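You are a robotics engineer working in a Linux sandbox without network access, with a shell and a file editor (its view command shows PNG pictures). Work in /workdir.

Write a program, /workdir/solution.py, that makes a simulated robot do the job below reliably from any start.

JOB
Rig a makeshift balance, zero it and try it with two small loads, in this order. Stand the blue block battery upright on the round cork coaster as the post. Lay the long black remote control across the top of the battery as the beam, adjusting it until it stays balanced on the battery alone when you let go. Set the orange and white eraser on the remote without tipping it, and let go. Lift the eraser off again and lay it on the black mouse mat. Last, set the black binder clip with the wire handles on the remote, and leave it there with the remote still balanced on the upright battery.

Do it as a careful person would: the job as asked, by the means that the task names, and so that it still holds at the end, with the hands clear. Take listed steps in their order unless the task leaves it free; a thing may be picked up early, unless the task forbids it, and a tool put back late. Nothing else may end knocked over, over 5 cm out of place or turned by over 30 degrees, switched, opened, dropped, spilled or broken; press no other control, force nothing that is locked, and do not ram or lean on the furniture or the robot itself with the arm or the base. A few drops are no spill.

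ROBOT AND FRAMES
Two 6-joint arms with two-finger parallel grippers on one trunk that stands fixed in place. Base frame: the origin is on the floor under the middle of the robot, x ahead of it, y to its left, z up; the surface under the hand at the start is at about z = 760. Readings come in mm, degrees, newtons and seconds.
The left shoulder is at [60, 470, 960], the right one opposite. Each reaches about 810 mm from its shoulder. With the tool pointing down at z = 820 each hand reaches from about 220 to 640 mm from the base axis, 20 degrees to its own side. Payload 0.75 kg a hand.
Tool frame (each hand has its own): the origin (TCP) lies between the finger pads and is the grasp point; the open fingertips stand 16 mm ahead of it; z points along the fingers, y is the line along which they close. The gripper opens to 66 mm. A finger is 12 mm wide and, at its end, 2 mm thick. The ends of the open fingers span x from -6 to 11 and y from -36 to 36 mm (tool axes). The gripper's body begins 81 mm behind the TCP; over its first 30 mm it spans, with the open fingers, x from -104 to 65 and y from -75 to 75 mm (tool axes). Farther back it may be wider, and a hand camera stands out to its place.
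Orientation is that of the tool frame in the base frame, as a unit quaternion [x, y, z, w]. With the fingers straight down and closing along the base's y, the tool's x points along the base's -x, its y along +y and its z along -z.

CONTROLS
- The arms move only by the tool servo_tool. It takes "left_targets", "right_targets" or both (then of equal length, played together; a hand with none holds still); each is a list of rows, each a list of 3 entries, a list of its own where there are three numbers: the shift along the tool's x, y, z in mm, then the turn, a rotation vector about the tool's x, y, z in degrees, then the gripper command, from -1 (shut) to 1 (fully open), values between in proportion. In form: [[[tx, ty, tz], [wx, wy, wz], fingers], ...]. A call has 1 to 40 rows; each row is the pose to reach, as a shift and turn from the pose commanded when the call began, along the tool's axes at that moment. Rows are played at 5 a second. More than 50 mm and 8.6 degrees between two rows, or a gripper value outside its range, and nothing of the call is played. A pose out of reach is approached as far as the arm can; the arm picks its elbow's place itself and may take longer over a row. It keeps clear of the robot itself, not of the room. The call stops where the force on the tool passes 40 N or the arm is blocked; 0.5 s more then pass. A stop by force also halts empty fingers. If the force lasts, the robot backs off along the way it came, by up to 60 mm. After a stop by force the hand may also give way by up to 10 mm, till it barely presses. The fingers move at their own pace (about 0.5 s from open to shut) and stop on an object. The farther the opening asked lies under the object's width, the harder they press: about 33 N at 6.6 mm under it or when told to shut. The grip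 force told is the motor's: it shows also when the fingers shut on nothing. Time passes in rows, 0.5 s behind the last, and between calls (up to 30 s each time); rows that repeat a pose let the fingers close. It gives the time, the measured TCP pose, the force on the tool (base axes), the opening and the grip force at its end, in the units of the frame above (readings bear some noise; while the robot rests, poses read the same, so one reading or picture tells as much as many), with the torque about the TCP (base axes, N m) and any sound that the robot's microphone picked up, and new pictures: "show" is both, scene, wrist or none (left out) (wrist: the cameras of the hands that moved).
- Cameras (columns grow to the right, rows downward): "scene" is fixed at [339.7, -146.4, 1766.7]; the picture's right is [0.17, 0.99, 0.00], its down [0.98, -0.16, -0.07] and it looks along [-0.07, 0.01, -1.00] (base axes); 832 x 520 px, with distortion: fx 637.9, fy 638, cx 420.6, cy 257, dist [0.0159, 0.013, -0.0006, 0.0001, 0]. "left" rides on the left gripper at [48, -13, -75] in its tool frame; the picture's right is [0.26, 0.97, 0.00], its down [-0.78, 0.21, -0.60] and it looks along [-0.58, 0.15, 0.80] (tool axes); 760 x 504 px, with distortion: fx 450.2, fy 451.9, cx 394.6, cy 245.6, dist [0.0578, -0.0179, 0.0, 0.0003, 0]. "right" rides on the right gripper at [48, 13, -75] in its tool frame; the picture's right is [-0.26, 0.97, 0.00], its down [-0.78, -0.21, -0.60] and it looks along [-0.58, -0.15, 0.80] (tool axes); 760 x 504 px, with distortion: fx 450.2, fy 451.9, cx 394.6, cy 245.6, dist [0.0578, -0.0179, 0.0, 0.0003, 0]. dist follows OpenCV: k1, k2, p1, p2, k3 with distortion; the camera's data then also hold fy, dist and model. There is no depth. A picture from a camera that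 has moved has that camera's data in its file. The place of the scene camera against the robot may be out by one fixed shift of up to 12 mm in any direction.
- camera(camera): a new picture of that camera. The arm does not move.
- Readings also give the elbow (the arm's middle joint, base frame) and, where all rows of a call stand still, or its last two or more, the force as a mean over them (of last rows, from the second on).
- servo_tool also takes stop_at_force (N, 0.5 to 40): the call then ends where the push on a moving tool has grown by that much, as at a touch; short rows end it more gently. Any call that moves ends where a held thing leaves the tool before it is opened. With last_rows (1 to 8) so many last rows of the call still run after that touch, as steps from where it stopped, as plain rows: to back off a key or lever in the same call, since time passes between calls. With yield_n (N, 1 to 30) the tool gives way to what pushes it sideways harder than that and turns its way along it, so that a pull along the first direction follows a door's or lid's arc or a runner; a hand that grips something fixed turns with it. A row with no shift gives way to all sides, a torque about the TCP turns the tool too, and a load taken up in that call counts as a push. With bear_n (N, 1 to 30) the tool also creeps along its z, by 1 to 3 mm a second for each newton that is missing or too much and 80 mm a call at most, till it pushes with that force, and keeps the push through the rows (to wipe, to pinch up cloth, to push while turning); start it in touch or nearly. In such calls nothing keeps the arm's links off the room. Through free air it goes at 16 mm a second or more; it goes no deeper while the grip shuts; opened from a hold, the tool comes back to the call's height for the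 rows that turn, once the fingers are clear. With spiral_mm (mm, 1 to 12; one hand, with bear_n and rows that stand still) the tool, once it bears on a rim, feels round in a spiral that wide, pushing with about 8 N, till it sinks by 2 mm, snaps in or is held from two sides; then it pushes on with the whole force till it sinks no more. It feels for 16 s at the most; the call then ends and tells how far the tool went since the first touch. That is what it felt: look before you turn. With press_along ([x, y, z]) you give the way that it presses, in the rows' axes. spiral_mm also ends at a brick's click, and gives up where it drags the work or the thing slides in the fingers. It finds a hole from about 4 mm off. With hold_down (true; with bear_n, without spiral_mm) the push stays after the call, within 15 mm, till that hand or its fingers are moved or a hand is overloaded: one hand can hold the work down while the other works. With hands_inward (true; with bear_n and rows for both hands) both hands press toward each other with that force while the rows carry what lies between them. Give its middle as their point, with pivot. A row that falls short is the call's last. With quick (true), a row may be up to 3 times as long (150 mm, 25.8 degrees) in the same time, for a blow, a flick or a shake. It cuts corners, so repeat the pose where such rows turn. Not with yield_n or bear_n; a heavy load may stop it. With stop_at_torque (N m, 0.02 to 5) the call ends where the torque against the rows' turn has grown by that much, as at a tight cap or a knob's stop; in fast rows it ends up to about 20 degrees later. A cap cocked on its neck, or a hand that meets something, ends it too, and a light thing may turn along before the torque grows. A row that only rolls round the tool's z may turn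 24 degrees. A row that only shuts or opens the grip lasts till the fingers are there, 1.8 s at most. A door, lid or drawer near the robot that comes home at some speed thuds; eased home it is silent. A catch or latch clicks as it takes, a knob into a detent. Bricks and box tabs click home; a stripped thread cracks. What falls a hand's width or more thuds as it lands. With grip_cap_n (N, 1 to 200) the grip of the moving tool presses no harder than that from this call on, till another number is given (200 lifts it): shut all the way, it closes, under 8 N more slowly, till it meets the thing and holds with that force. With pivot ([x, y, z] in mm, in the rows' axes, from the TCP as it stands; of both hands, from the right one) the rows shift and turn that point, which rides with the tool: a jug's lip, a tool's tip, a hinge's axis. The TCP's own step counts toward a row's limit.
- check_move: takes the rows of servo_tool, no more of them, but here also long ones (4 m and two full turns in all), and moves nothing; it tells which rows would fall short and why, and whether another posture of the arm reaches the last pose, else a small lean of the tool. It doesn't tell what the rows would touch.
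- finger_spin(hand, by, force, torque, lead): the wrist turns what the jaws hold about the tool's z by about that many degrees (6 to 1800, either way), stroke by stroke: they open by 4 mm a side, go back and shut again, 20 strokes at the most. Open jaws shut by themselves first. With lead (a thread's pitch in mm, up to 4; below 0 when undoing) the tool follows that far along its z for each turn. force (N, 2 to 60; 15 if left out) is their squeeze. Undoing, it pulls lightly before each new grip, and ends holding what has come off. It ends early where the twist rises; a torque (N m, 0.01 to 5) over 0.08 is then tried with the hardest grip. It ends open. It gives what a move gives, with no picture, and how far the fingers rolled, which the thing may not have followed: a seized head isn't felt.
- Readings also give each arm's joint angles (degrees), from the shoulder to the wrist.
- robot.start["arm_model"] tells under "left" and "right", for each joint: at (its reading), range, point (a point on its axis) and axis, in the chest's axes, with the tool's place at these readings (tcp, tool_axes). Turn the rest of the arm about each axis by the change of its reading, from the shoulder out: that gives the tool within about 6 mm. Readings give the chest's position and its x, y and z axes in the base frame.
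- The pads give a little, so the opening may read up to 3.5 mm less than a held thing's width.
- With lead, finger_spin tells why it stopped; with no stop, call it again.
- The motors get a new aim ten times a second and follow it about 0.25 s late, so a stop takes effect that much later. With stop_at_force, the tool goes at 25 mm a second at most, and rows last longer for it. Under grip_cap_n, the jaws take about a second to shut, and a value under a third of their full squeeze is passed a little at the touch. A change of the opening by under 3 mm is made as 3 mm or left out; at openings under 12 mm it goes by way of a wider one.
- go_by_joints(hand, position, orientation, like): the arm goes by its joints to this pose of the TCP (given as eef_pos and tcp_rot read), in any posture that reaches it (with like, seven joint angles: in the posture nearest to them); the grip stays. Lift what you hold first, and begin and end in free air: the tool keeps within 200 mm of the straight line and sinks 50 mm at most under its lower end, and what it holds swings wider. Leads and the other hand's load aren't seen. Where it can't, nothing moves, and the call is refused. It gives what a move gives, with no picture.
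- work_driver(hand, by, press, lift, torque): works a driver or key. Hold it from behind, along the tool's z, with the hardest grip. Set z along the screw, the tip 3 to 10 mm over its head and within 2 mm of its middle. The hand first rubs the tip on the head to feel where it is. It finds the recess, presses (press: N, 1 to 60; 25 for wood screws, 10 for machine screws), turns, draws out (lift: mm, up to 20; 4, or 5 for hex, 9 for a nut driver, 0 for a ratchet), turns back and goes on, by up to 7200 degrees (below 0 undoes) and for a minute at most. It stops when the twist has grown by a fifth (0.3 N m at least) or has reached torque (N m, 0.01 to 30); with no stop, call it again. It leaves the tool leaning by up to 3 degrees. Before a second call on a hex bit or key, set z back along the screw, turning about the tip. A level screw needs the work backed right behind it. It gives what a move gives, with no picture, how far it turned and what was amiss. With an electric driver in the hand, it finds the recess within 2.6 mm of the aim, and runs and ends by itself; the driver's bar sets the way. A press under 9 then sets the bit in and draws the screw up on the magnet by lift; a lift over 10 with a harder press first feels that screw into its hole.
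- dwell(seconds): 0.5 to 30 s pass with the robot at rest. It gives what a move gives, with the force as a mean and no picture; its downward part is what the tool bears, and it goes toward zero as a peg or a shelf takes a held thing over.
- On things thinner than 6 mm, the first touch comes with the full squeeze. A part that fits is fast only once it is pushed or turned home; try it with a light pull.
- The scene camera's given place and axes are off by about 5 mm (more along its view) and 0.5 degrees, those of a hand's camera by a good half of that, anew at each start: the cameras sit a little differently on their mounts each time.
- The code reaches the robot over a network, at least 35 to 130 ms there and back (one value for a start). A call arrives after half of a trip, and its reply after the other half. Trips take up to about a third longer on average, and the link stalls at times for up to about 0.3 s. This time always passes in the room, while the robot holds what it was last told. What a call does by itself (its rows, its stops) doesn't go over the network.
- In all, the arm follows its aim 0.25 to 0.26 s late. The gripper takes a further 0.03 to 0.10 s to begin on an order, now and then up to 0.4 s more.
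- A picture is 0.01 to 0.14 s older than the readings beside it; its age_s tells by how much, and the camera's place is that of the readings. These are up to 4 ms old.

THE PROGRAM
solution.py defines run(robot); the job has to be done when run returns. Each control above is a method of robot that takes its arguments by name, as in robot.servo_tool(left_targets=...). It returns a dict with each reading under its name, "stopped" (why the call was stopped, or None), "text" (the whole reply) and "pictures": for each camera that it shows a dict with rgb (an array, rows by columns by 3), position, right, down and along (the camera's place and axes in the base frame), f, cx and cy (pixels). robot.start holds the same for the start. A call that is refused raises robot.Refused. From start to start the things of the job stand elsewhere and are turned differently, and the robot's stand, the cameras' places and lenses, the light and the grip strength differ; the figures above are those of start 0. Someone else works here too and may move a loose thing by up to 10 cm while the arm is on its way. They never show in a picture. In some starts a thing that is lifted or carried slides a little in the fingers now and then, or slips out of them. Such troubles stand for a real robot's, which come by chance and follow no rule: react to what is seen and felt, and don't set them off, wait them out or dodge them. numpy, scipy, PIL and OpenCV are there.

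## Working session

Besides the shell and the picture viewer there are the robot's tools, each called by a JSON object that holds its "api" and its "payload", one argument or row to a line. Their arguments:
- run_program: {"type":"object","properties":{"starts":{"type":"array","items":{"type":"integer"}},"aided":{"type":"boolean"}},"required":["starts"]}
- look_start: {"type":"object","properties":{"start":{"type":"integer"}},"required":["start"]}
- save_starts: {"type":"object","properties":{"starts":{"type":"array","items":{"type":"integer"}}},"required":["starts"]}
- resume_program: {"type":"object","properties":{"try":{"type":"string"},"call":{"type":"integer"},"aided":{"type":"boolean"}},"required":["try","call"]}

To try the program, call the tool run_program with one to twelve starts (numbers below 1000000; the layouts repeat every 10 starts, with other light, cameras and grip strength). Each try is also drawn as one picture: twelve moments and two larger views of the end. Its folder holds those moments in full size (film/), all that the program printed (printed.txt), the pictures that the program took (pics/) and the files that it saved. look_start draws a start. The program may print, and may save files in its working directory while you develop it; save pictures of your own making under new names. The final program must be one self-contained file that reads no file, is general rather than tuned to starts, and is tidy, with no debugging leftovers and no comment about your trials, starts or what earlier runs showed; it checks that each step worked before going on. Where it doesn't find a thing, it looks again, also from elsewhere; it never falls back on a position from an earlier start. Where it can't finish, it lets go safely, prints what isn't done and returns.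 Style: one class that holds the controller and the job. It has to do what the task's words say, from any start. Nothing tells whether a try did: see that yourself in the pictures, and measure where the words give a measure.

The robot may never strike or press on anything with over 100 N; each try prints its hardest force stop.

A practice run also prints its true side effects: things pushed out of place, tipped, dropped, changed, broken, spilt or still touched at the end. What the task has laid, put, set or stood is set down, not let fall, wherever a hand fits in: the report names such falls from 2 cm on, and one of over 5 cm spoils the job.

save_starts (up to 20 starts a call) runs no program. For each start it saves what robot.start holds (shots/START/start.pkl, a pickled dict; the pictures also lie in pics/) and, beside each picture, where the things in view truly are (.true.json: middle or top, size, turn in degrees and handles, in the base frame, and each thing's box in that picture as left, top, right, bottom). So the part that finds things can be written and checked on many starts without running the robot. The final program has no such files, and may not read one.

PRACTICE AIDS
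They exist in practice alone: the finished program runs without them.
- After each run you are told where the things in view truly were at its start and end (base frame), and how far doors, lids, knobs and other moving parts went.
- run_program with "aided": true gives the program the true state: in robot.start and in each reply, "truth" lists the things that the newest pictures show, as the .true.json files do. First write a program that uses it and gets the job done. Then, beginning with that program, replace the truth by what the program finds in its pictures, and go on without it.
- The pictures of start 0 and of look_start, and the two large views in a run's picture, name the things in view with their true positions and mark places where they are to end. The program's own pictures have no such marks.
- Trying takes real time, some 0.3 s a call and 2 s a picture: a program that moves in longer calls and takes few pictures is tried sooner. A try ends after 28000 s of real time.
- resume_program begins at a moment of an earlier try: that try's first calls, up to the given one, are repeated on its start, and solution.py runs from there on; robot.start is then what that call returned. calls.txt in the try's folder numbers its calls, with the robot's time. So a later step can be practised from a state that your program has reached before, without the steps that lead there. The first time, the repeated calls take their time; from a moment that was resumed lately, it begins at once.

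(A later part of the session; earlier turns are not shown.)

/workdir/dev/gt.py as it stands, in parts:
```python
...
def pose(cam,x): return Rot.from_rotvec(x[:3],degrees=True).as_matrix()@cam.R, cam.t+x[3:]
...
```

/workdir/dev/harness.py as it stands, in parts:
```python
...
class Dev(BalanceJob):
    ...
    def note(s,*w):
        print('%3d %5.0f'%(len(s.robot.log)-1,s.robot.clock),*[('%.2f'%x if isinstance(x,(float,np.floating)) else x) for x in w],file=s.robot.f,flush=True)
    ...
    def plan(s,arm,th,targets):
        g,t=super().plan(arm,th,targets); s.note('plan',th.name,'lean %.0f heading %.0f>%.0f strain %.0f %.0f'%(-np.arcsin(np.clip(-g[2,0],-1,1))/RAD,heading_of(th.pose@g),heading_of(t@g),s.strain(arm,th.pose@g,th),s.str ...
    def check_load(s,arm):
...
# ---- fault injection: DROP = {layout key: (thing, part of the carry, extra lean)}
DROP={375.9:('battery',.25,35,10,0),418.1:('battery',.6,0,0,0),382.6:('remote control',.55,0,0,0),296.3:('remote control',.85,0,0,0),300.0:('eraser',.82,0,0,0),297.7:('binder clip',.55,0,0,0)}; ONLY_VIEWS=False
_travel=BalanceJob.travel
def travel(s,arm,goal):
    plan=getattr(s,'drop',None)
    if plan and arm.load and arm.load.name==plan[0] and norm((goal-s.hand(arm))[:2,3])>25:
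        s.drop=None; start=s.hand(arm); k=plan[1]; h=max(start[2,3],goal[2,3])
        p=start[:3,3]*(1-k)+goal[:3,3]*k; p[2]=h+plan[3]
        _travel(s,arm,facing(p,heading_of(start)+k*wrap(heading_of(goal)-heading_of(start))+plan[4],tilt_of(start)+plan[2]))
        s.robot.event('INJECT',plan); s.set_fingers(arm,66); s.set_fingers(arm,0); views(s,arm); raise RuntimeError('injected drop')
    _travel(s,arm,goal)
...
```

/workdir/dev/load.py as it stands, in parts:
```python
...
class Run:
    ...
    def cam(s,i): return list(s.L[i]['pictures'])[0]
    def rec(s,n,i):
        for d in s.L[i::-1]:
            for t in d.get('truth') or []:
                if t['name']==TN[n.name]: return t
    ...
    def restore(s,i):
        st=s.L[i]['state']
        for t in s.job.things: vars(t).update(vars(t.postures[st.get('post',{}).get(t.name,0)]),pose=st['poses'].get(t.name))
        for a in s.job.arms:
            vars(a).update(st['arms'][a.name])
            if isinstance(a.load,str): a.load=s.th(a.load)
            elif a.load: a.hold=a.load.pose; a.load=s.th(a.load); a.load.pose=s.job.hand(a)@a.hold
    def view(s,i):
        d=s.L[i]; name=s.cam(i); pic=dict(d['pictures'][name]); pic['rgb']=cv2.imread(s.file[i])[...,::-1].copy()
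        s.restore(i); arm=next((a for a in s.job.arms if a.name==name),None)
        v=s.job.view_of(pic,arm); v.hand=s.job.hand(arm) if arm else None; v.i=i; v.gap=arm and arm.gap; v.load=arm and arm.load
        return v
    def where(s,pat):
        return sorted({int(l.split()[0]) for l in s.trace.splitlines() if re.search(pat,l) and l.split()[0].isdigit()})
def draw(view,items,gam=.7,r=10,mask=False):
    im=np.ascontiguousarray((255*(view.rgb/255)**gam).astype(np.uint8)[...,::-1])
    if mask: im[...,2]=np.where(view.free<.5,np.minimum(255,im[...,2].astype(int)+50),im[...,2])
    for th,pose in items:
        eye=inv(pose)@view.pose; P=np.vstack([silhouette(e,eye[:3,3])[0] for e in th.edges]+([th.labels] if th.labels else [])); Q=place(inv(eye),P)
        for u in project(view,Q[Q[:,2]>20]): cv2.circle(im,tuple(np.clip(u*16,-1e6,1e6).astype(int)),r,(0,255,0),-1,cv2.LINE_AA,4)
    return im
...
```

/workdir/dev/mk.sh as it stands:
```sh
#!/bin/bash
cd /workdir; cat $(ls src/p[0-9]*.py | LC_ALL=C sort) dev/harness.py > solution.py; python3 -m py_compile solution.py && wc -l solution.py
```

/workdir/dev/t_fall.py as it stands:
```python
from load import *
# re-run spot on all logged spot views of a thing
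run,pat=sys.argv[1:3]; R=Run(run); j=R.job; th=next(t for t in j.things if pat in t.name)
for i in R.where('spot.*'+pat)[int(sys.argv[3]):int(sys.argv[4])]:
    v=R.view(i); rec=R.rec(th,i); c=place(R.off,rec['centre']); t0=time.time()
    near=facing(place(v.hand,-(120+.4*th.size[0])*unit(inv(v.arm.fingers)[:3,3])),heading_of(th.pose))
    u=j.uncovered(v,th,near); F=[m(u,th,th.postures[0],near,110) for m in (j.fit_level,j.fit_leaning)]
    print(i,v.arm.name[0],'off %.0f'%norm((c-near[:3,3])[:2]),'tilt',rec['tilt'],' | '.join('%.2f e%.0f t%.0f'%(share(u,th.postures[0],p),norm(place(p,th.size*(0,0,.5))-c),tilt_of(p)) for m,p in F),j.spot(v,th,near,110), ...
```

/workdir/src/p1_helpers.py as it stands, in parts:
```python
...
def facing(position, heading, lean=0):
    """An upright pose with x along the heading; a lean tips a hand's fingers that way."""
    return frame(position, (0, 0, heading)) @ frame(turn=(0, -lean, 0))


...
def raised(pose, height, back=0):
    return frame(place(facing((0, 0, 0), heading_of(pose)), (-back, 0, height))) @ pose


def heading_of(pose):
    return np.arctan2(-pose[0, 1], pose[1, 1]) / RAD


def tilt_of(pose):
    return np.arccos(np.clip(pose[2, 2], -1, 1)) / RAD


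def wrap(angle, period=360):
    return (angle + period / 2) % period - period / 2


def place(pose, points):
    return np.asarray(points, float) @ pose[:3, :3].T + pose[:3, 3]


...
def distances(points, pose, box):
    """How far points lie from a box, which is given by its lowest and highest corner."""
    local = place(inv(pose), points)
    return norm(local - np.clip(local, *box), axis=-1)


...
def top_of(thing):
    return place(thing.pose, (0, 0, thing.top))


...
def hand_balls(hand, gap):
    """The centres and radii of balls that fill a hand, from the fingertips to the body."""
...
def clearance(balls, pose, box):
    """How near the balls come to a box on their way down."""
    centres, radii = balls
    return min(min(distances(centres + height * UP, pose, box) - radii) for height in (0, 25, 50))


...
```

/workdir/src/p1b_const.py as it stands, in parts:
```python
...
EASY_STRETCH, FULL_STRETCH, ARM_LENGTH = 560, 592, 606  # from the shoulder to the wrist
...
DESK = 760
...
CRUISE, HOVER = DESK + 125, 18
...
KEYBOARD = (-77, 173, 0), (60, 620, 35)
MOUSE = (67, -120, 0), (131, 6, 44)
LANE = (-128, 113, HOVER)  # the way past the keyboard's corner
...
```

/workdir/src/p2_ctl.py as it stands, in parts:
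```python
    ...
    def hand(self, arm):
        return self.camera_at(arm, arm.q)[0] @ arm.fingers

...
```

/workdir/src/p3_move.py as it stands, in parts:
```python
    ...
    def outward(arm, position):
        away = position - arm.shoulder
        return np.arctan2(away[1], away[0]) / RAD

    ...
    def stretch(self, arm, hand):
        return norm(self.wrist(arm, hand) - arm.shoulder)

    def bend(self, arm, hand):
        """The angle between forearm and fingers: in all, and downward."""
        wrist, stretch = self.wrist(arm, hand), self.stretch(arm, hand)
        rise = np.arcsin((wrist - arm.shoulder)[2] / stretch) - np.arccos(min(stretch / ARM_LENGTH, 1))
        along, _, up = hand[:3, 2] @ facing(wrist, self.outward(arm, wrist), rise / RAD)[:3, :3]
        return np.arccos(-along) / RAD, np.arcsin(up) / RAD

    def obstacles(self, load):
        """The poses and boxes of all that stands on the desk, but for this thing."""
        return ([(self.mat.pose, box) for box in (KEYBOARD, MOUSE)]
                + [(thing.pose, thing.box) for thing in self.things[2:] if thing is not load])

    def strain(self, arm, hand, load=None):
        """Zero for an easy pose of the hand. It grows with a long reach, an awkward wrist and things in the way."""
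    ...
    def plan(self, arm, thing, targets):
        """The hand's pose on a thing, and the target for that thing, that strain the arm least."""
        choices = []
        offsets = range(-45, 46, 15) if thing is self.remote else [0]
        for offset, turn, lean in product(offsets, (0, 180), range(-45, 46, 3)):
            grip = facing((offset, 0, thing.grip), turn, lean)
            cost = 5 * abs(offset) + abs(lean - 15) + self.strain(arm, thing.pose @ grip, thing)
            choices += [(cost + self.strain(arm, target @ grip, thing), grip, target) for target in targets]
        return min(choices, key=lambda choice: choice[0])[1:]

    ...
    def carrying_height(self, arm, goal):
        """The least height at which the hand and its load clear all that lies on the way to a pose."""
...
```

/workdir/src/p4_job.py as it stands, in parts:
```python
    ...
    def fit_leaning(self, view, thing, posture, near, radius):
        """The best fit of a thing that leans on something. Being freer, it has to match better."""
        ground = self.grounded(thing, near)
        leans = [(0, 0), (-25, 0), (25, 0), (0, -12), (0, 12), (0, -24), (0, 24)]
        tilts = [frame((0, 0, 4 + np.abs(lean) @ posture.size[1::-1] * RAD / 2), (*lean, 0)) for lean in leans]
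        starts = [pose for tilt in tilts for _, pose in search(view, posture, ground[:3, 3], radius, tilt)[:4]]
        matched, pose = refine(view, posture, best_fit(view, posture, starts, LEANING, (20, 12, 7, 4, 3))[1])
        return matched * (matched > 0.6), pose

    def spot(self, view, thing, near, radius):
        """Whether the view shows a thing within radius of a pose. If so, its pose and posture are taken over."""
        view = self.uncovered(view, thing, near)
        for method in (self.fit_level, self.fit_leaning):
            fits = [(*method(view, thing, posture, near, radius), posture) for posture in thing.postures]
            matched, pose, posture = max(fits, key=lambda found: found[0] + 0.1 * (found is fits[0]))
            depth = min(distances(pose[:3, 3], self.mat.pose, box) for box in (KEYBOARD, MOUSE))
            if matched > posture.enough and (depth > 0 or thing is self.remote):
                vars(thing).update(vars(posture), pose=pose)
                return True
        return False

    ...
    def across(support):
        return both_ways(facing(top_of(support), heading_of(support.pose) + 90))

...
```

```bash
cd /workdir; python3 - <<'E'
def sub(f,a,b):
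    s=open('src/'+f).read(); assert s.count(a)==1,(f,a,s.count(a)); open('src/'+f,'w').write(s.replace(a,b))
sub('p4_job.py','matched * (matched > 0.6)','matched * (matched > 0.67)')
sub('p4_job.py','''            depth = min(distances(pose[:3, 3], self.mat.pose, box) for box in (KEYBOARD, MOUSE))
            if matched > posture.enough and (depth > 0 or thing is self.remote):
''','''            apart = min(distances(pose[:3, 3], self.mat.pose, box) for box in (KEYBOARD, MOUSE)) > 5
            if matched > posture.enough and (apart or thing is self.remote):
''')
E
cd dev; python3 t_fall.py 020_start118 binder 4 30 &
cat > t_plan.py <<'E'
from load import *
for run in sys.argv[1:]:
    R=Run(run); j=R.job
    for i in R.where('plan remote'):
        k=min(x for x in range(i+1,len(R.L)) if 'state' in R.L[x]); R.restore(k); t0=time.time()
        g,t=j.plan(j.left,j.remote,j.across(j.battery))
        print(run[-3:],i,'offset %.0f lean %.0f strain %.0f %.0f'%(g[0,3],tilt_of(g),j.strain(j.left,j.remote.pose@g,j.remote),j.strain(j.left,t@g,j.remote)),'%.1fs'%(time.time()-t0))
    for i in R.where('  load'):
        k=max(x for x in R.idx if x<=i and R.cam(x)!='scene'); v=R.view(k); arm=next((a for a in j.arms if a.load),None)
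        if arm is None or arm.load.pose[2,3]>800: continue
        th=arm.load; t0=time.time()
        if th is j.remote:
            lane=place(j.mat.pose,LANE); goal=facing(lane,j.outward(arm,lane)+180*(arm.hold[1,1]<0))@inv(arm.hold)
        else:
            goal=raised(facing(top_of(j.coaster if th is j.battery else j.remote),heading_of(th.pose)),HOVER)@inv(arm.hold)
        print('   ',th.name,'hand z %.0f goal z %.0f carry %.0f strain %.0f'%(j.hand(arm)[2,3],goal[2,3],j.carrying_height(arm,goal),j.strain(arm,goal,th)),'%.2fs'%(time.time()-t0))
E
python3 t_plan.py 020_start118 020_start111 019_start113; wait
```

```text
118 95 offset 0 lean 24 strain 5 0 1.0s
118 101 offset 0 lean 24 strain 0 0 0.9s
118 154 offset 0 lean 24 strain 0 0 0.8s
118 166 offset -15 lean 18 strain 97 0 0.8s
118 431 offset 0 lean 24 strain 0 0 0.8s
118 481 offset 0 lean 24 strain 0 0 0.9s
118 487 offset 0 lean 24 strain 0 0 0.8s
118 618 offset 0 lean 24 strain 0 0 0.9s
118 679 offset 0 lean 24 strain 0 0 0.9s
118 685 offset 0 lean 24 strain 0 0 0.8s
118 737 offset 0 lean 24 strain 0 0 1.0s
118 745 offset 45 lean 33 strain 437 24 0.7s
118 779 offset 45 lean 33 strain 453 24 0.9s
118 845 offset 45 lean 15 strain 628 0 0.8s
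118 871 offset 45 lean 33 strain 553 24 0.8s
118 897 offset 45 lean 33 strain 583 24 0.9s
118 940 offset -15 lean 18 strain 900 0 0.8s
    battery hand z 807 goal z 815 carry 815 strain 417 0.01s
    battery hand z 812 goal z 815 carry 815 strain 0 0.00s
    battery hand z 796 goal z 814 carry 814 strain 0 0.00s
    remote control hand z 781 goal z 784 carry 795 strain 0 0.01s
    remote control hand z 782 goal z 783 carry 827 strain 0 0.01s
    eraser hand z 779 goal z 857 carry 857 strain 1491 0.01s
    eraser hand z 788 goal z 857 carry 857 strain 890 0.01s
    eraser hand z 766 goal z 857 carry 857 strain 900 0.01s
    binder clip hand z 785 goal z 858 carry 858 strain 301 0.01s
    binder clip hand z 785 goal z 857 carry 857 strain 0 0.01s
    remote control hand z 789 goal z 784 carry 794 strain 0 0.01s
    remote control hand z 767 goal z 784 carry 794 strain 0 0.02s
    remote control hand z 781 goal z 784 carry 784 strain 0 0.01s
    eraser hand z 780 goal z 857 carry 857 strain 919 0.02s
    eraser hand z 789 goal z 858 carry 858 strain 925 0.01s
    eraser hand z 766 goal z 858 carry 858 strain 923 0.02s
    remote control hand z 788 goal z 783 carry 793 strain 0 0.01s
    remote control hand z 769 goal z 783 carry 794 strain 0 0.01s
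    remote control hand z 781 goal z 785 carry 785 strain 0 0.01s
    remote control hand z 777 goal z 792 carry 823 strain 0 0.01s
111 200 offset 0 lean 15 strain 0 0 0.9s
111 206 offset 0 lean 15 strain 0 0 0.7s
    battery hand z 804 goal z 813 carry 813 strain 21 0.01s
    battery hand z 786 goal z 794 carry 794 strain 0 0.01s
    battery hand z 789 goal z 794 carry 794 strain 1855 0.01s
    battery hand z 770 goal z 794 carry 794 strain 1831 0.01s
    battery hand z 781 goal z 793 carry 797 strain 4771 0.01s
    battery hand z 787 goal z 793 carry 806 strain 3056 0.03s
    battery hand z 802 goal z 813 carry 813 strain 2004 0.01s
    battery hand z 813 goal z 813 carry 813 strain 0 0.00s
    battery hand z 797 goal z 814 carry 814 strain 0 0.01s
    remote control hand z 780 goal z 783 carry 794 strain 0 0.02s
    eraser hand z 782 goal z 856 carry 856 strain 20 0.01s
    eraser hand z 785 goal z 857 carry 857 strain 145 0.01s
    eraser hand z 766 goal z 857 carry 857 strain 155 0.02s
    binder clip hand z 785 goal z 858 carry 858 strain 0 0.02s
113 84 offset 15 lean 21 strain 46 17 0.9s
113 90 offset 15 lean 21 strain 31 5 0.7s
113 116 offset -15 lean 30 strain 0 0 0.9s
113 156 offset 15 lean 21 strain 11 21 0.9s
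113 162 offset 15 lean 21 strain 31 5 0.8s
    battery hand z 804 goal z 813 carry 813 strain 0 0.01s
    battery hand z 812 goal z 813 carry 813 strain 0 0.00s
    battery hand z 795 goal z 813 carry 813 strain 0 0.00s
    remote control hand z 782 goal z 784 carry 795 strain 0 0.01s
    remote control hand z 794 goal z 784 carry 847 strain 0 0.01s
    remote control hand z 789 goal z 784 carry 795 strain 0 0.01s
    remote control hand z 766 goal z 784 carry 796 strain 0 0.01s
    remote control hand z 782 goal z 785 carry 796 strain 0 0.01s
    eraser hand z 782 goal z 857 carry 857 strain 0 0.01s
    eraser hand z 786 goal z 856 carry 856 strain 0 0.01s
    eraser hand z 766 goal z 856 carry 856 strain 0 0.01s
    binder clip hand z 783 goal z 858 carry 858 strain 0 0.01s
425 r off 121 tilt 97 0.56 e124 t0 | 0.60 e116 t19 False 16.1s
427 r off 120 tilt 97 0.60 e123 t0 | 0.61 e125 t3 False 15.2s
468 r off 119 tilt 97 0.55 e122 t0 | 0.52 e112 t28 False 12.8s
614 r off 119 tilt 97 0.56 e123 t0 | 0.62 e113 t23 False 13.3s
666 r off 120 tilt 97 0.58 e123 t0 | 0.58 e119 t18 False 12.4s
```

```bash
cd /workdir/dev; cat > t_plan2.py <<'E'
from load import *
def margins(j,arm,hand,load):
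    balls=centres,radii=hand_balls(hand,load.size[1]+14); bend,down=j.bend(arm,hand)
    m=dict(stretch=EASY_STRETCH-j.stretch(arm,hand),b0=2*(bend-20),b1=2*(115-bend),down=2*down,head=(45-abs(wrap(heading_of(hand)-j.outward(arm,hand[:3,3]))))/4,desk=3*(min((centres[:,2]-radii)[4:])-DESK-15))
    for k,(p,b) in enumerate(j.obstacles(load)): m['o%d'%k]=3*clearance(balls,p,b)
    return {k:round(float(v)) for k,v in m.items() if v<0}
for run in sys.argv[1:]:
    R=Run(run); j=R.job
    i=R.where('plan remote')[1]
    k=min(x for x in range(i+1,len(R.L)) if 'state' in R.L[x])
    try: R.restore(k)
    except Exception as e: print(run,e); continue
    T=j.across(j.battery); g,t=j.plan(j.left,j.remote,T); o=''
    best=min(((abs(l-15)+j.strain(j.left,j.remote.pose@facing((0,0,6.5),u,l),j.remote)+j.strain(j.left,T[n]@facing((0,0,6.5),u,l),j.remote),u,l,n) for u in (0,180) for l in range(-45,46,3) for n in (0,1)))
    G=facing((0,0,6.5),*best[1:3])
    print(run,j.remote.pose[:2,3].round(),'offset %.0f lean %.0f'%(g[0,3],tilt_of(g)),'| centred cost %.0f lean %d'%(best[0],best[2]),margins(j,j.left,j.remote.pose@G,j.remote),margins(j,j.left,T[best[3]]@G,j.remote))
E
python3 t_plan2.py 015_start10{0,1,2,3,4,5,6,7,8,9} 019_start113 018_start0
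```

```text
015_start100 [ 296.00  166.00] offset 0 lean 27 | centred cost 12 lean 27 {} {}
015_start101 [ 274.00  204.00] offset 0 lean 15 | centred cost 0 lean 15 {} {}
015_start102 [ 339.00  160.00] offset 0 lean 36 | centred cost 21 lean 36 {} {}
015_start103 [ 285.00  133.00] offset 15 lean 21 | centred cost 186 lean 24 {'b0': -12} {'stretch': -6}
015_start104 [ 291.00  194.00] offset 0 lean 15 | centred cost 0 lean 15 {} {}
015_start105 [ 338.00  166.00] offset 0 lean 24 | centred cost 9 lean 24 {} {}
015_start106 [ 285.00  158.00] offset 0 lean 15 | centred cost 0 lean 15 {} {}
015_start107 [ 320.00  179.00] offset 0 lean 24 | centred cost 9 lean 24 {} {'stretch': 0}
015_start108 [ 341.00  171.00] offset 0 lean 24 | centred cost 9 lean 24 {} {}
015_start109 [ 328.00  121.00] offset 0 lean 36 | centred cost 24 lean 36 {} {'stretch': -2}
019_start113 [ 283.00  125.00] offset 15 lean 21 | centred cost 140 lean 24 {'b0': -10} {'stretch': -6}Traceback (most recent call last):
  File "/workdir/dev/t_plan2.py", line 8, in <module>
    R=Run(run); j=R.job
  File "/workdir/dev/load.py", line 9, in __init__
    s.name=run; s.dir='/workdir/runs/'+run; s.L=pickle.load(open(s.dir+'/log.pkl','rb'))
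                                                            ~~~~^^^^^^^^^^^^^^^^^^^^^^^
FileNotFoundError: [Errno 2] No such file or directory: '/workdir/runs/018_start0/log.pkl'
```

```bash
cd /workdir; python3 - <<'E'
def sub(f,a,b):
    s=open(f).read(); assert s.count(a)==1,(f,a,s.count(a)); open(f,'w').write(s.replace(a,b))
sub('src/p3_move.py','cost = 5 * abs(offset) + abs(lean - 15) + self.strain','cost = 250 * bool(offset) + 3 * abs(offset) + abs(lean - 15) + self.strain')
s=open('dev/harness.py').read()
a=s.index('DROP={375.9'); b=s.index('; ONLY_VIEWS')
s=s[:a]+"DROP={375.9:('battery',.25,35,10,0,0),382.6:('remote control',.85,0,10,0,0),296.3:('remote control',.5,0,0,0,1),300.0:('remote control',.9,0,0,0,1),297.7:('binder clip',.55,0,0,0,0)}"+s[b:]
s=s.replace("""[:2,3])>25:
        s.drop=None;""","""[:2,3])>25:
      if plan[5]: s.drop=plan[:5]+(plan[5]-1,)
      else:
        s.drop=None;""")
s=s.replace("s.note('plan',th.name,'lean %.0f","s.note('plan',th.name,g[0,3],'lean %.0f")
open('dev/harness.py','w').write(s)
E
dev/mk.sh; cat dev/ev.sh; awk 'length>120{print FILENAME": "FNR}' src/*.py
```

```text
1337 solution.py
#!/bin/bash
# events of a batch
for d in /workdir/runs/$1_*; do echo "== $(basename $d) $(grep -c PROGRESS $d/trace.txt) passes"; grep -E "EVENT|None|Error" $d/trace.txt | cut -c1-170 | head -${2:-12}; done
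src/p4_job.py: 150
```

{"api": "run_program", "payload": {
  "starts": [113,114,117,118,100,102],
  "aided": true
}}

```text
start 113: the program ran to its end; ended at 609 s after 303 calls; force stops 0; side effects: none; picture: runs/021_start113/film.png
truly, at the start (base frame, mm): block battery middle [410.0, -180.0, 787.0], turned -90.0 degrees; coaster middle [430.0, -60.0, 766.0], turned -90.0 degrees; remote control middle [283.0, 124.0, 769.0], turned 13.0 degrees; eraser middle [330.0, -50.0, 769.0], turned -90.0 degrees; mouse mat middle [422.0, -143.0, 761.0], turned -91.0 degrees; binder clip middle [330.0, -160.0, 771.0], turned 0.0 degrees; computer glass door middle [549.0, -331.0, 996.0], turned to 0.0 degrees (shut 0.0, open 48.0); number pad dot key middle [360.0, 66.0, 785.0], slid to -0.0 (shut 0.0, open 4.0); number pad zero key middle [360.0, 95.0, 785.0], slid to -0.0 (shut 0.0, open 4.0); number pad two key middle [379.0, 85.0, 786.0], slid to -0.0 (shut 0.0, open 4.0); number pad three key middle [379.0, 66.0, 786.0], slid to -0.0 (shut 0.0, open 4.0); number pad enter key middle [370.0, 47.0, 786.0], slid to -0.0 (shut 0.0, open 4.0); number pad one key middle [379.0, 104.0, 786.0], slid to -0.0 (shut 0.0, open 4.0); number pad five key middle [398.0, 86.0, 787.0], slid to -0.0 (shut 0.0, open 4.0); number pad six key middle [398.0, 67.0, 787.0], slid to -0.0 (shut 0.0, open 4.0); number pad four key middle [398.0, 105.0, 787.0], slid to -0.0 (shut 0.0, open 4.0)
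truly, at the end (base frame, mm): block battery middle [431.0, -61.0, 793.0], turned -56.0 degrees; coaster middle [431.0, -60.0, 766.0], turned -90.0 degrees; remote control middle [431.0, -59.0, 826.0], turned 34.0 degrees; eraser middle [421.0, -187.0, 769.0], turned 179.0 degrees; mouse mat middle [422.0, -142.0, 761.0], turned -91.0 degrees; binder clip middle [443.0, -53.0, 841.0], turned -56.0 degrees; space key middle [357.0, 335.0, 785.0], slid to -0.0 (shut 0.0, open 4.0); second alt key middle [358.0, 264.0, 785.0], slid to -0.0 (shut 0.0, open 4.0); m key middle [377.0, 300.0, 786.0], slid to -0.0 (shut 0.0, open 4.0); n key middle [377.0, 319.0, 786.0], slid to -0.0 (shut 0.0, open 4.0); comma key middle [377.0, 281.0, 786.0], slid to -0.0 (shut 0.0, open 4.0); b key middle [376.0, 338.0, 786.0], slid to -0.0 (shut 0.0, open 4.0); fn key middle [358.0, 240.0, 785.0], slid to -0.0 (shut 0.0, open 4.0); dot key middle [377.0, 262.0, 786.0], slid to -0.0 (shut 0.0, open 4.0); v key middle [376.0, 357.0, 786.0], slid to -0.0 (shut 0.0, open 4.0); j key middle [396.0, 309.0, 787.0], slid to -0.0 (shut 0.0, open 4.0)
truly, parts that move: computer glass door turns from 0 (shut) to 48 (open) degrees: 0 at the start, 0 to 0 on the way, 0 at the end; number pad dot key slides from 0 (shut) to 4 (open) mm: -0 at the start, -0 to -0 on the way, -0 at the end; number pad zero key slides from 0 (shut) to 4 (open) mm: -0 at the start, -0 to -0 on the way, -0 at the end; number pad two key slides from 0 (shut) to 4 (open) mm: -0 at the start, -0 to -0 on the way, -0 at the end; number pad three key slides from 0 (shut) to 4 (open) mm: -0 at the start, -0 to -0 on the way, -0 at the end; number pad enter key slides from 0 (shut) to 4 (open) mm: -0 at the start, -0 to -0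 on the way, -0 at the end; number pad one key slides from 0 (shut) to 4 (open) mm: -0 at the start, -0 to -0 on the way, -0 at the end; number pad five key slides from 0 (shut) to 4 (open) mm: -0 at the start, -0 to -0 on the way, -0 at the end
key 382.6
Setback: injected drop
The job is done.
calls 304 pictures 66 real 572 s events 4

start 114: the program ran to its end; ended at 725 s after 338 calls; force stops 0; side effects: none; picture: runs/021_start114/film.png
truly, at the start (base frame, mm): block battery middle [410.0, -130.0, 787.0], turned -90.0 degrees; coaster middle [430.0, -10.0, 766.0], turned -90.0 degrees; remote control middle [279.0, 190.0, 769.0], turned -172.0 degrees; eraser middle [330.0, 0.0, 769.0], turned -90.0 degrees; mouse mat middle [421.0, -93.0, 761.0], turned -91.0 degrees; binder clip middle [330.0, -110.0, 771.0], turned 0.0 degrees; number pad enter key middle [370.0, 97.0, 786.0], slid to -0.0 (shut 0.0, open 4.0); number pad dot key middle [360.0, 116.0, 785.0], slid to -0.0 (shut 0.0, open 4.0); number pad three key middle [379.0, 116.0, 786.0], slid to -0.0 (shut 0.0, open 4.0); number pad six key middle [398.0, 116.0, 787.0], slid to -0.0 (shut 0.0, open 4.0); number pad plus key middle [408.0, 97.0, 788.0], slid to -0.0 (shut 0.0, open 4.0); number pad two key middle [379.0, 135.0, 786.0], slid to -0.0 (shut 0.0, open 4.0); number pad zero key middle [360.0, 145.0, 785.0], slid to -0.0 (shut 0.0, open 4.0); number pad five key middle [398.0, 135.0, 787.0], slid to -0.0 (shut 0.0, open 4.0); number pad nine key middle [417.0, 117.0, 788.0], slid to -0.0 (shut 0.0, open 4.0); number pad one key middle [379.0, 154.0, 786.0], slid to -0.0 (shut 0.0, open 4.0)
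truly, at the end (base frame, mm): block battery middle [430.0, -10.0, 793.0], turned -50.0 degrees; coaster middle [430.0, -10.0, 766.0], turned -90.0 degrees; remote control middle [429.0, -8.0, 826.0], turned -140.0 degrees; eraser middle [420.0, -139.0, 769.0], turned 180.0 degrees; mouse mat middle [421.0, -93.0, 761.0], turned -91.0 degrees; binder clip middle [438.0, 0.0, 841.0], turned -49.0 degrees; second alt key middle [358.0, 314.0, 785.0], slid to -0.0 (shut 0.0, open 4.0); fn key middle [358.0, 290.0, 785.0], slid to -0.0 (shut 0.0, open 4.0); menu key middle [359.0, 266.0, 785.0], slid to -0.0 (shut 0.0, open 4.0); dot key middle [377.0, 312.0, 786.0], slid to -0.0 (shut 0.0, open 4.0); slash key middle [377.0, 292.0, 786.0], slid to -0.0 (shut 0.0, open 4.0); comma key middle [377.0, 331.0, 786.0], slid to -0.0 (shut 0.0, open 4.0); m key middle [377.0, 350.0, 786.0], slid to -0.0 (shut 0.0, open 4.0); second ctrl key middle [359.0, 242.0, 785.0], slid to -0.0 (shut 0.0, open 4.0); space key middle [358.0, 385.0, 785.0], slid to -0.0 (shut 0.0, open 4.0); second shift key middle [378.0, 257.0, 786.0], slid to -0.0 (shut 0.0, open 4.0)
truly, parts that move: number pad enter key slides from 0 (shut) to 4 (open) mm: -0 at the start, -0 to -0 on the way, -0 at the end; number pad dot key slides from 0 (shut) to 4 (open) mm: -0 at the start, -0 to -0 on the way, -0 at the end; number pad three key slides from 0 (shut) to 4 (open) mm: -0 at the start, -0 to -0 on the way, -0 at the end; number pad six key slides from 0 (shut) to 4 (open) mm: -0 at the start, -0 to -0 on the way, -0 at the end; number pad plus key slides from 0 (shut) to 4 (open) mm: -0 at the start, -0 to -0 on the way, -0 at the end; number pad two key slides from 0 (shut) to 4 (open) mm: -0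 at the start, -0 to -0 on the way, -0 at the end; number pad zero key slides from 0 (shut) to 4 (open) mm: -0 at the start, -0 to -0 on the way, -0 at the end; number pad five key slides from 0 (shut) to 4 (open) mm: -0 at the start, -0 to -0 on the way, -0 at the end
key 296.3
Setback: injected drop
The job is done.
calls 339 pictures 72 real 681 s events 5

start 117: the program ran to its end; ended at 1304 s after 298 calls; force stops 0; side effects: none; picture: runs/021_start117/film.png
truly, at the start (base frame, mm): block battery middle [460.0, -130.0, 787.0], turned -90.0 degrees; coaster middle [480.0, -10.0, 766.0], turned -90.0 degrees; remote control middle [330.0, 177.0, 769.0], turned 5.0 degrees; eraser middle [380.0, 0.0, 769.0], turned -90.0 degrees; mouse mat middle [471.0, -93.0, 761.0], turned -91.0 degrees; binder clip middle [380.0, -110.0, 771.0], turned 0.0 degrees; computer glass door middle [599.0, -281.0, 996.0], turned to 0.0 degrees (shut 0.0, open 48.0); number pad dot key middle [410.0, 116.0, 785.0], slid to -0.0 (shut 0.0, open 4.0); number pad enter key middle [420.0, 97.0, 786.0], slid to -0.0 (shut 0.0, open 4.0); number pad zero key middle [410.0, 145.0, 785.0], slid to -0.0 (shut 0.0, open 4.0); number pad three key middle [429.0, 116.0, 786.0], slid to -0.0 (shut 0.0, open 4.0); back thumb button middle [539.0, -157.0, 784.0], slid to -0.0 (shut 0.0, open 1.0); number pad two key middle [429.0, 135.0, 786.0], slid to -0.0 (shut 0.0, open 4.0); forward thumb button middle [538.0, -141.0, 784.0], slid to -0.0 (shut 0.0, open 1.0); right key middle [409.0, 178.0, 785.0], slid to -0.0 (shut 0.0, open 4.0); number pad one key middle [429.0, 154.0, 786.0], slid to -0.0 (shut 0.0, open 4.0)
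truly, at the end (base frame, mm): block battery middle [488.0, -4.0, 793.0], turned -59.0 degrees; coaster middle [480.0, -10.0, 766.0], turned -90.0 degrees; remote control middle [435.0, -54.0, 779.0], turned -132.0 degrees; eraser middle [380.0, 0.0, 769.0], turned -90.0 degrees; mouse mat middle [471.0, -93.0, 761.0], turned -91.0 degrees; binder clip middle [380.0, -110.0, 771.0], turned 0.0 degrees; second alt key middle [408.0, 314.0, 785.0], slid to -0.0 (shut 0.0, open 4.0); fn key middle [408.0, 290.0, 785.0], slid to -0.0 (shut 0.0, open 4.0); menu key middle [409.0, 266.0, 785.0], slid to -0.0 (shut 0.0, open 4.0); second ctrl key middle [409.0, 242.0, 785.0], slid to -0.0 (shut 0.0, open 4.0); dot key middle [427.0, 311.0, 786.0], slid to -0.0 (shut 0.0, open 4.0); slash key middle [427.0, 292.0, 786.0], slid to -0.0 (shut 0.0, open 4.0); space key middle [408.0, 385.0, 785.0], slid to -0.0 (shut 0.0, open 4.0); comma key middle [427.0, 331.0, 786.0], slid to -0.0 (shut 0.0, open 4.0); m key middle [427.0, 350.0, 786.0], slid to -0.0 (shut 0.0, open 4.0); second shift key middle [428.0, 257.0, 786.0], slid to -0.0 (shut 0.0, open 4.0)
truly, parts that move: computer glass door turns from 0 (shut) to 48 (open) degrees: 0 at the start, 0 to 0 on the way, 0 at the end; number pad dot key slides from 0 (shut) to 4 (open) mm: -0 at the start, -0 to -0 on the way, -0 at the end; number pad enter key slides from 0 (shut) to 4 (open) mm: -0 at the start, -0 to -0 on the way, -0 at the end; number pad zero key slides from 0 (shut) to 4 (open) mm: -0 at the start, -0 to -0 on the way, -0 at the end; number pad three key slides from 0 (shut) to 4 (open) mm: -0 at the start, -0 to -0 on the way, -0 at the end; back thumb button slides from 0 (shut) to 1 (open) mm: -0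 at the start, -0 to -0 on the way, -0 at the end; number pad two key slides from 0 (shut) to 4 (open) mm: -0 at the start, -0 to -0 on the way, -0 at the end; forward thumb button slides from 0 (shut) to 1 (open) mm: -0 at the start, -0 to -0 on the way, -0 at the end
key 300.0
Setback: injected drop
Setback: the remote control was not found
Setback: the remote control was not found
Setback: the remote control was not found
Setback: the remote control was not found
Setback: the remote control was not found
Not done: balance the remote on the battery; set the eraser on the remote; lay the eraser on the mouse mat; set the binder clip on the remote.
calls 299 pictures 109 real 1561 s events 3

start 118: the program ran to its end; ended at 642 s after 335 calls; force stops 0; side effects: none; picture: runs/021_start118/film.png
truly, at the start (base frame, mm): block battery middle [460.0, -130.0, 787.0], turned -90.0 degrees; coaster middle [480.0, -10.0, 766.0], turned -90.0 degrees; remote control middle [329.0, 173.0, 769.0], turned -169.0 degrees; eraser middle [380.0, 0.0, 769.0], turned -90.0 degrees; mouse mat middle [471.0, -93.0, 761.0], turned -91.0 degrees; binder clip middle [380.0, -110.0, 771.0], turned 0.0 degrees; computer glass door middle [599.0, -281.0, 996.0], turned to 0.0 degrees (shut 0.0, open 48.0); number pad dot key middle [410.0, 116.0, 785.0], slid to -0.0 (shut 0.0, open 4.0); number pad enter key middle [420.0, 97.0, 786.0], slid to -0.0 (shut 0.0, open 4.0); number pad zero key middle [410.0, 145.0, 785.0], slid to -0.0 (shut 0.0, open 4.0); number pad three key middle [429.0, 116.0, 786.0], slid to -0.0 (shut 0.0, open 4.0); number pad two key middle [429.0, 135.0, 786.0], slid to -0.0 (shut 0.0, open 4.0); number pad six key middle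 [448.0, 116.0, 787.0], slid to -0.0 (shut 0.0, open 4.0); number pad one key middle [429.0, 154.0, 786.0], slid to -0.0 (shut 0.0, open 4.0); right key middle [409.0, 178.0, 785.0], slid to -0.0 (shut 0.0, open 4.0); number pad plus key middle [458.0, 97.0, 788.0], slid to -0.0 (shut 0.0, open 4.0)
truly, at the end (base frame, mm): block battery middle [482.0, -9.0, 793.0], turned -48.0 degrees; coaster middle [481.0, -8.0, 766.0], turned -90.0 degrees; remote control middle [481.0, -9.0, 826.0], turned -139.0 degrees; eraser middle [475.0, -135.0, 769.0], turned 179.0 degrees; mouse mat middle [472.0, -90.0, 761.0], turned -91.0 degrees; binder clip middle [488.0, -2.0, 841.0], turned -48.0 degrees; second alt key middle [408.0, 314.0, 785.0], slid to -0.0 (shut 0.0, open 4.0); fn key middle [408.0, 290.0, 785.0], slid to -0.0 (shut 0.0, open 4.0); menu key middle [409.0, 266.0, 785.0], slid to -0.0 (shut 0.0, open 4.0); second ctrl key middle [409.0, 242.0, 785.0], slid to -0.0 (shut 0.0, open 4.0); dot key middle [427.0, 311.0, 786.0], slid to -0.0 (shut 0.0, open 4.0); slash key middle [427.0, 292.0, 786.0], slid to -0.0 (shut 0.0, open 4.0); comma key middle [427.0, 331.0, 786.0], slid to -0.0 (shut 0.0, open 4.0); space key middle [408.0, 385.0, 785.0], slid to -0.0 (shut 0.0, open 4.0); m key middle [427.0, 350.0, 786.0], slid to -0.0 (shut 0.0, open 4.0); second shift key middle [428.0, 257.0, 786.0], slid to -0.0 (shut 0.0, open 4.0)
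truly, parts that move: computer glass door turns from 0 (shut) to 48 (open) degrees: 0 at the start, 0 to 0 on the way, 0 at the end; number pad dot key slides from 0 (shut) to 4 (open) mm: -0 at the start, -0 to -0 on the way, -0 at the end; number pad enter key slides from 0 (shut) to 4 (open) mm: -0 at the start, -0 to -0 on the way, -0 at the end; number pad zero key slides from 0 (shut) to 4 (open) mm: -0 at the start, -0 to -0 on the way, -0 at the end; number pad three key slides from 0 (shut) to 4 (open) mm: -0 at the start, -0 to -0 on the way, -0 at the end; number pad two key slides from 0 (shut) to 4 (open) mm: -0 at the start, -0 to -0 on the way, -0 at the end; number pad six key slides from 0 (shut) to 4 (open) mm: -0 at the start, -0 to -0 on the way, -0 at the end; number pad one key slides from 0 (shut) to 4 (open) mm: -0 at the start, -0 to -0 on the way, -0 at the end
key 297.7
Setback: injected drop
The job is done.
calls 336 pictures 65 real 619 s events 9

start 100: the program ran to its end; ended at 649 s after 303 calls; force stops 0; side effects: none; picture: runs/021_start100/film.png
truly, at the start (base frame, mm): block battery middle [410.0, -180.0, 787.0], turned -90.0 degrees; coaster middle [430.0, -60.0, 766.0], turned -90.0 degrees; remote control middle [290.0, 168.0, 769.0], turned 175.0 degrees; eraser middle [330.0, -50.0, 769.0], turned -90.0 degrees; mouse mat middle [421.0, -143.0, 761.0], turned -91.0 degrees; binder clip middle [330.0, -160.0, 771.0], turned 0.0 degrees; number pad enter key middle [370.0, 47.0, 786.0], slid to -0.0 (shut 0.0, open 4.0); number pad dot key middle [360.0, 66.0, 785.0], slid to -0.0 (shut 0.0, open 4.0); number pad three key middle [379.0, 66.0, 786.0], slid to -0.0 (shut 0.0, open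 4.0); number pad plus key middle [408.0, 47.0, 788.0], slid to -0.0 (shut 0.0, open 4.0); number pad six key middle [398.0, 66.0, 787.0], slid to -0.0 (shut 0.0, open 4.0); number pad two key middle [379.0, 85.0, 786.0], slid to -0.0 (shut 0.0, open 4.0); number pad zero key middle [360.0, 95.0, 785.0], slid to -0.0 (shut 0.0, open 4.0); number pad nine key middle [417.0, 67.0, 788.0], slid to -0.0 (shut 0.0, open 4.0); number pad five key middle [398.0, 85.0, 787.0], slid to -0.0 (shut 0.0, open 4.0); number pad minus key middle [436.0, 48.0, 790.0], slid to -0.0 (shut 0.0, open 4.0)
truly, at the end (base frame, mm): block battery middle [431.0, -59.0, 793.0], turned -53.0 degrees; coaster middle [430.0, -60.0, 766.0], turned -90.0 degrees; remote control middle [430.0, -57.0, 826.0], turned -143.0 degrees; eraser middle [422.0, -187.0, 769.0], turned 180.0 degrees; mouse mat middle [422.0, -142.0, 761.0], turned -91.0 degrees; binder clip middle [441.0, -49.0, 841.0], turned -53.0 degrees; space key middle [358.0, 335.0, 785.0], slid to -0.0 (shut 0.0, open 4.0); second alt key middle [358.0, 264.0, 785.0], slid to -0.0 (shut 0.0, open 4.0); n key middle [377.0, 319.0, 786.0], slid to -0.0 (shut 0.0, open 4.0); m key middle [377.0, 300.0, 786.0], slid to -0.0 (shut 0.0, open 4.0); b key middle [377.0, 338.0, 786.0], slid to -0.0 (shut 0.0, open 4.0); comma key middle [377.0, 281.0, 786.0], slid to -0.0 (shut 0.0, open 4.0); fn key middle [358.0, 240.0, 785.0], slid to -0.0 (shut 0.0, open 4.0); v key middle [376.0, 357.0, 786.0], slid to -0.0 (shut 0.0, open 4.0); dot key middle [377.0, 262.0, 786.0], slid to -0.0 (shut 0.0, open 4.0); j key middle [396.0, 309.0, 787.0], slid to -0.0 (shut 0.0, open 4.0)
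truly, parts that move: number pad enter key slides from 0 (shut) to 4 (open) mm: -0 at the start, -0 to -0 on the way, -0 at the end; number pad dot key slides from 0 (shut) to 4 (open) mm: -0 at the start, -0 to -0 on the way, -0 at the end; number pad three key slides from 0 (shut) to 4 (open) mm: -0 at the start, -0 to -0 on the way, -0 at the end; number pad plus key slides from 0 (shut) to 4 (open) mm: -0 at the start, -0 to -0 on the way, -0 at the end; number pad six key slides from 0 (shut) to 4 (open) mm: -0 at the start, -0 to -0 on the way, -0 at the end; number pad two key slides from 0 (shut) to 4 (open) mm: -0 at the start, -0 to -0 on the way, -0 at the end; number pad zero key slides from 0 (shut) to 4 (open) mm: -0 at the start, -0 to -0 on the way, -0 at the end; number pad nine key slides from 0 (shut) to 4 (open) mm: -0 at the start, -0 to -0 on the way, -0 at the end
key 341.4
Setback: the remote control is not where it was
The job is done.
calls 304 pictures 67 real 608 s events 5

start 102: the program ran to its end; ended at 543 s after 268 calls; force stops 0; side effects: none; picture: runs/021_start102/film.png
truly, at the start (base frame, mm): block battery middle [460.0, -180.0, 787.0], turned -90.0 degrees; coaster middle [480.0, -60.0, 766.0], turned -90.0 degrees; remote control middle [323.0, 170.0, 769.0], turned -175.0 degrees; eraser middle [380.0, -50.0, 769.0], turned -90.0 degrees; mouse mat middle [472.0, -143.0, 761.0], turned -91.0 degrees; binder clip middle [380.0, -160.0, 771.0], turned 0.0 degrees; number pad dot key middle [410.0, 66.0, 785.0], slid to -0.0 (shut 0.0, open 4.0); number pad enter key middle [420.0, 47.0, 786.0], slid to -0.0 (shut 0.0, open 4.0); number pad zero key middle [410.0, 95.0, 785.0], slid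 to -0.0 (shut 0.0, open 4.0); number pad three key middle [429.0, 66.0, 786.0], slid to -0.0 (shut 0.0, open 4.0); number pad two key middle [429.0, 85.0, 786.0], slid to -0.0 (shut 0.0, open 4.0); number pad one key middle [429.0, 104.0, 786.0], slid to -0.0 (shut 0.0, open 4.0); right key middle [409.0, 128.0, 785.0], slid to -0.0 (shut 0.0, open 4.0); number pad six key middle [448.0, 67.0, 787.0], slid to -0.0 (shut 0.0, open 4.0); number pad five key middle [448.0, 86.0, 787.0], slid to -0.0 (shut 0.0, open 4.0); number pad plus key middle [458.0, 48.0, 788.0], slid to -0.0 (shut 0.0, open 4.0)
truly, at the end (base frame, mm): block battery middle [481.0, -60.0, 793.0], turned -49.0 degrees; coaster middle [481.0, -61.0, 766.0], turned -90.0 degrees; remote control middle [480.0, -59.0, 826.0], turned -139.0 degrees; eraser middle [470.0, -188.0, 769.0], turned 179.0 degrees; mouse mat middle [472.0, -143.0, 761.0], turned -91.0 degrees; binder clip middle [489.0, -50.0, 841.0], turned -48.0 degrees; space key middle [407.0, 335.0, 785.0], slid to -0.0 (shut 0.0, open 4.0); second alt key middle [408.0, 264.0, 785.0], slid to -0.0 (shut 0.0, open 4.0); fn key middle [408.0, 240.0, 785.0], slid to -0.0 (shut 0.0, open 4.0); n key middle [427.0, 319.0, 786.0], slid to -0.0 (shut 0.0, open 4.0); m key middle [427.0, 300.0, 786.0], slid to -0.0 (shut 0.0, open 4.0); b key middle [426.0, 338.0, 786.0], slid to -0.0 (shut 0.0, open 4.0); comma key middle [427.0, 281.0, 786.0], slid to -0.0 (shut 0.0, open 4.0); v key middle [426.0, 357.0, 786.0], slid to -0.0 (shut 0.0, open 4.0); dot key middle [427.0, 262.0, 786.0], slid to -0.0 (shut 0.0, open 4.0); menu key middle [409.0, 216.0, 785.0], slid to -0.0 (shut 0.0, open 4.0)
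truly, parts that move: number pad dot key slides from 0 (shut) to 4 (open) mm: -0 at the start, -0 to -0 on the way, -0 at the end; number pad enter key slides from 0 (shut) to 4 (open) mm: -0 at the start, -0 to -0 on the way, -0 at the end; number pad zero key slides from 0 (shut) to 4 (open) mm: -0 at the start, -0 to -0 on the way, -0 at the end; number pad three key slides from 0 (shut) to 4 (open) mm: -0 at the start, -0 to -0 on the way, -0 at the end; number pad two key slides from 0 (shut) to 4 (open) mm: -0 at the start, -0 to -0 on the way, -0 at the end; number pad one key slides from 0 (shut) to 4 (open) mm: -0 at the start, -0 to -0 on the way, -0 at the end; right key slides from 0 (shut) to 4 (open) mm: -0 at the start, -0 to -0 on the way, -0 at the end; number pad six key slides from 0 (shut) to 4 (open) mm: -0 at the start, -0 to -0 on the way, -0 at the end
key 349.2
The job is done.
calls 269 pictures 59 real 527 s events 0
```

```bash
cd /workdir; dev/ev.sh 021 11; grep -n "spot\|measure" runs/021_start117/trace.txt | sed -n 8,22p | cut -c1-130; ls runs/021_start117/film | tail -4
```

```text
== 021_start100 8 passes
 52   123   spot right battery 0.07/0.19/0.16/0.39/0.59/0.29 None
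 54   134   spot right battery 0.09/0.18/0.17/0.41/0.34/0.38 None
EVENT 75 192s refit battery [-0.1 -0.1 -3.5 -0.4  1.1 -0.3]
EVENT 76 194s SLID battery [-1.0  1.0 -4.0] tilt 0>1 yaw -90.0>-53.0 at [429.0, -61.0, 796.0]
EVENT 108 261s MOVED remote control [ 11.0  44.0   0.0] tilt 0>0 yaw 175.0>174.0 at [301.0, 212.0, 769.0]
109   261   measure left remote control 0.25 None
EVENT 139 348s SLID remote control [-3.0 -0.0 -5.0] tilt 0>0 yaw 174.0>-154.0 at [296.0, -23.0, 790.0]
EVENT 146 366s refit remote control [ 0.5  0.3 -6.2 -0.1 -0.0  0.1]
== 021_start102 7 passes
== 021_start113 8 passes
EVENT 107 230s INJECT ('remote control', 0.85, 0, 10, 0, 0)
EVENT 108 232s SLID remote control [-13.0 -18.0 -31.0] tilt 0>4 yaw 13.0>11.0 at [276.0, -8.0, 771.0]
EVENT 141 313s refit remote control [ 1.4 -0.4  2.2 -0.4  0.8  0.1]
EVENT 177 364s MOVED remote control [ 0.0  0.0  0.0] tilt 4>0 yaw 34.0>34.0 at [431.0, -60.0, 826.0]
== 021_start114 8 passes
EVENT 109 246s INJECT ('remote control', 0.5, 0, 0, 0, 0)
EVENT 110 249s SLID remote control [ -8.0   9.0 -63.0] tilt 0>3 yaw -172.0>-149.0 at [377.0, 7.0, 781.0]
117   271   spot left remote control 0.47/0.50 None
EVENT 134 324s refit remote control [-4.5  0.2  4.2 -0.5  1.5  1.0]
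EVENT 175 425s SLID remote control [-2.0 -1.0 -7.0] tilt 0>1 yaw -172.0>-139.0 at [430.0, -10.0, 837.0]
EVENT 179 433s refit remote control [ 0.7  0.2 -6.6 -0.1 -0.6  0.2]
== 021_start117 3 passes
EVENT 107 244s INJECT ('remote control', 0.9, 0, 0, 0, 0)
EVENT 108 247s MOVED battery [ 7.0  5.0  0.0] tilt 0>0 yaw -48.0>-59.0 at [488.0, -4.0, 793.0]
EVENT 108 247s SLID remote control [-15.0 -55.0 -66.0] tilt 0>175 yaw 5.0>-132.0 at [435.0, -54.0, 779.0]
115   271   spot left remote control 0.25/0.36 None
117   283   spot left remote control 0.33/0.33 None
121   304   spot left remote control 0.39/0.45 None
123   316   spot left remote control 0.24/0.52 None
125   327   spot left remote control 0.28/0.44 None
127   338   spot left remote control 0.22/0.48 None
129   349   spot left remote control 0.19/0.33 None
131   359   spot left remote control 0.17/0.54 None
== 021_start118 8 passes
EVENT 219 422s SLID eraser [-0.0 -2.0  4.0] tilt -1>0 yaw -139.0>179.0 at [474.0, -137.0, 769.0]
EVENT 250 484s INJECT ('binder clip', 0.55, 0, 0, 0, 0)
EVENT 250 484s SLID binder clip [-2.0  1.0 -5.0] tilt 0>4 yaw 0.0>-26.0 at [443.0, -46.0, 857.0]
EVENT 251 487s SLID binder clip [-35.0  -1.0 -75.0] tilt 4>6 yaw -26.0>-26.0 at [443.0, -46.0, 774.0]
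EVENT 276 547s refit binder clip [ 1.1 -0.0 -1.8  0.1 -8.3 -0.5]
EVENT 276 547s SLID binder clip [-0.0 -0.0 -0.0] tilt 7>6 yaw -26.0>-27.0 at [444.0, -45.0, 790.0]
EVENT 281 561s SLID binder clip [-0.0  1.0 -1.0] tilt -2>6 yaw -27.0>-48.0 at [489.0, -1.0, 851.0]
EVENT 317 607s MOVED remote control [ 1.0  1.0  0.0] tilt 0>4 yaw -138.0>-139.0 at [481.0, -9.0, 826.0]
EVENT 324 613s MOVED remote control [ 0.0  0.0  0.0] tilt 4>0 yaw -139.0>-139.0 at [481.0, -9.0, 826.0]
25: 90   196   measure left battery 0.91 at [482.4 -10.1 768.9] 42 tilt 0.0 | true-est [ 0.7 -0.5  0.1] yaw -1 tilt 0
26: 93   204   spot left remote control 0.98 at [ 333.1  176.7  760.1] 95 tilt 0.0 | true-est [ 0.4 -0.7  0.4] yaw -1 tilt 0
28: 96   214   measure left remote control 0.94 at [ 333.4  175.9  760.5] 95 tilt 0.0 | true-est [ 1.2 -0.5 -0.0] yaw -1 tilt 0
29:100   220   measure left remote control 0.92 at [ 333.4  177.0  761.3] 95 tilt 0.0 | true-est [ 0.2 -0.4 -0.8] yaw -0 tilt 0
36:115   271   spot left remote control 0.25/0.36 None
37:117   283   spot left remote control 0.33/0.33 None
38:121   304   spot left remote control 0.39/0.45 None
39:123   316   spot left remote control 0.24/0.52 None
40:125   327   spot left remote control 0.28/0.44 None
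41:127   338   spot left remote control 0.22/0.48 None
42:129   349   spot left remote control 0.19/0.33 None
43:131   359   spot left remote control 0.17/0.54 None
44:133   370   spot left remote control 0.23/0.39 None
45:135   381   spot left remote control 0.18/0.32 None
46:137   392   spot left remote control 0.16/0.36 None
08_777s.png
09_897s.png
10_1121s.png
11_1304s.png
```

```bash
cd /workdir/dev; python3 - <<'E'
from load import *
R=Run('021_start117'); W=R.where('spot.*remote')[1:]; print(W[:8]); print(R.rec(R.job.remote,W[0]))
ims=[draw(R.view(i),[]) for i in W[:2]]
cv2.imwrite('/tmp/a.png',np.hstack(ims))
E
```

```text
[115, 117, 121, 123, 125, 127, 129, 131]
{'name': 'remote control', 'centre': [435.0, -54.0, 779.0], 'size': [46.0, 175.0, 17.0], 'yaw': -132.0, 'tilt': 175, 'foot_top_z': [762.0, 796.0]}
```

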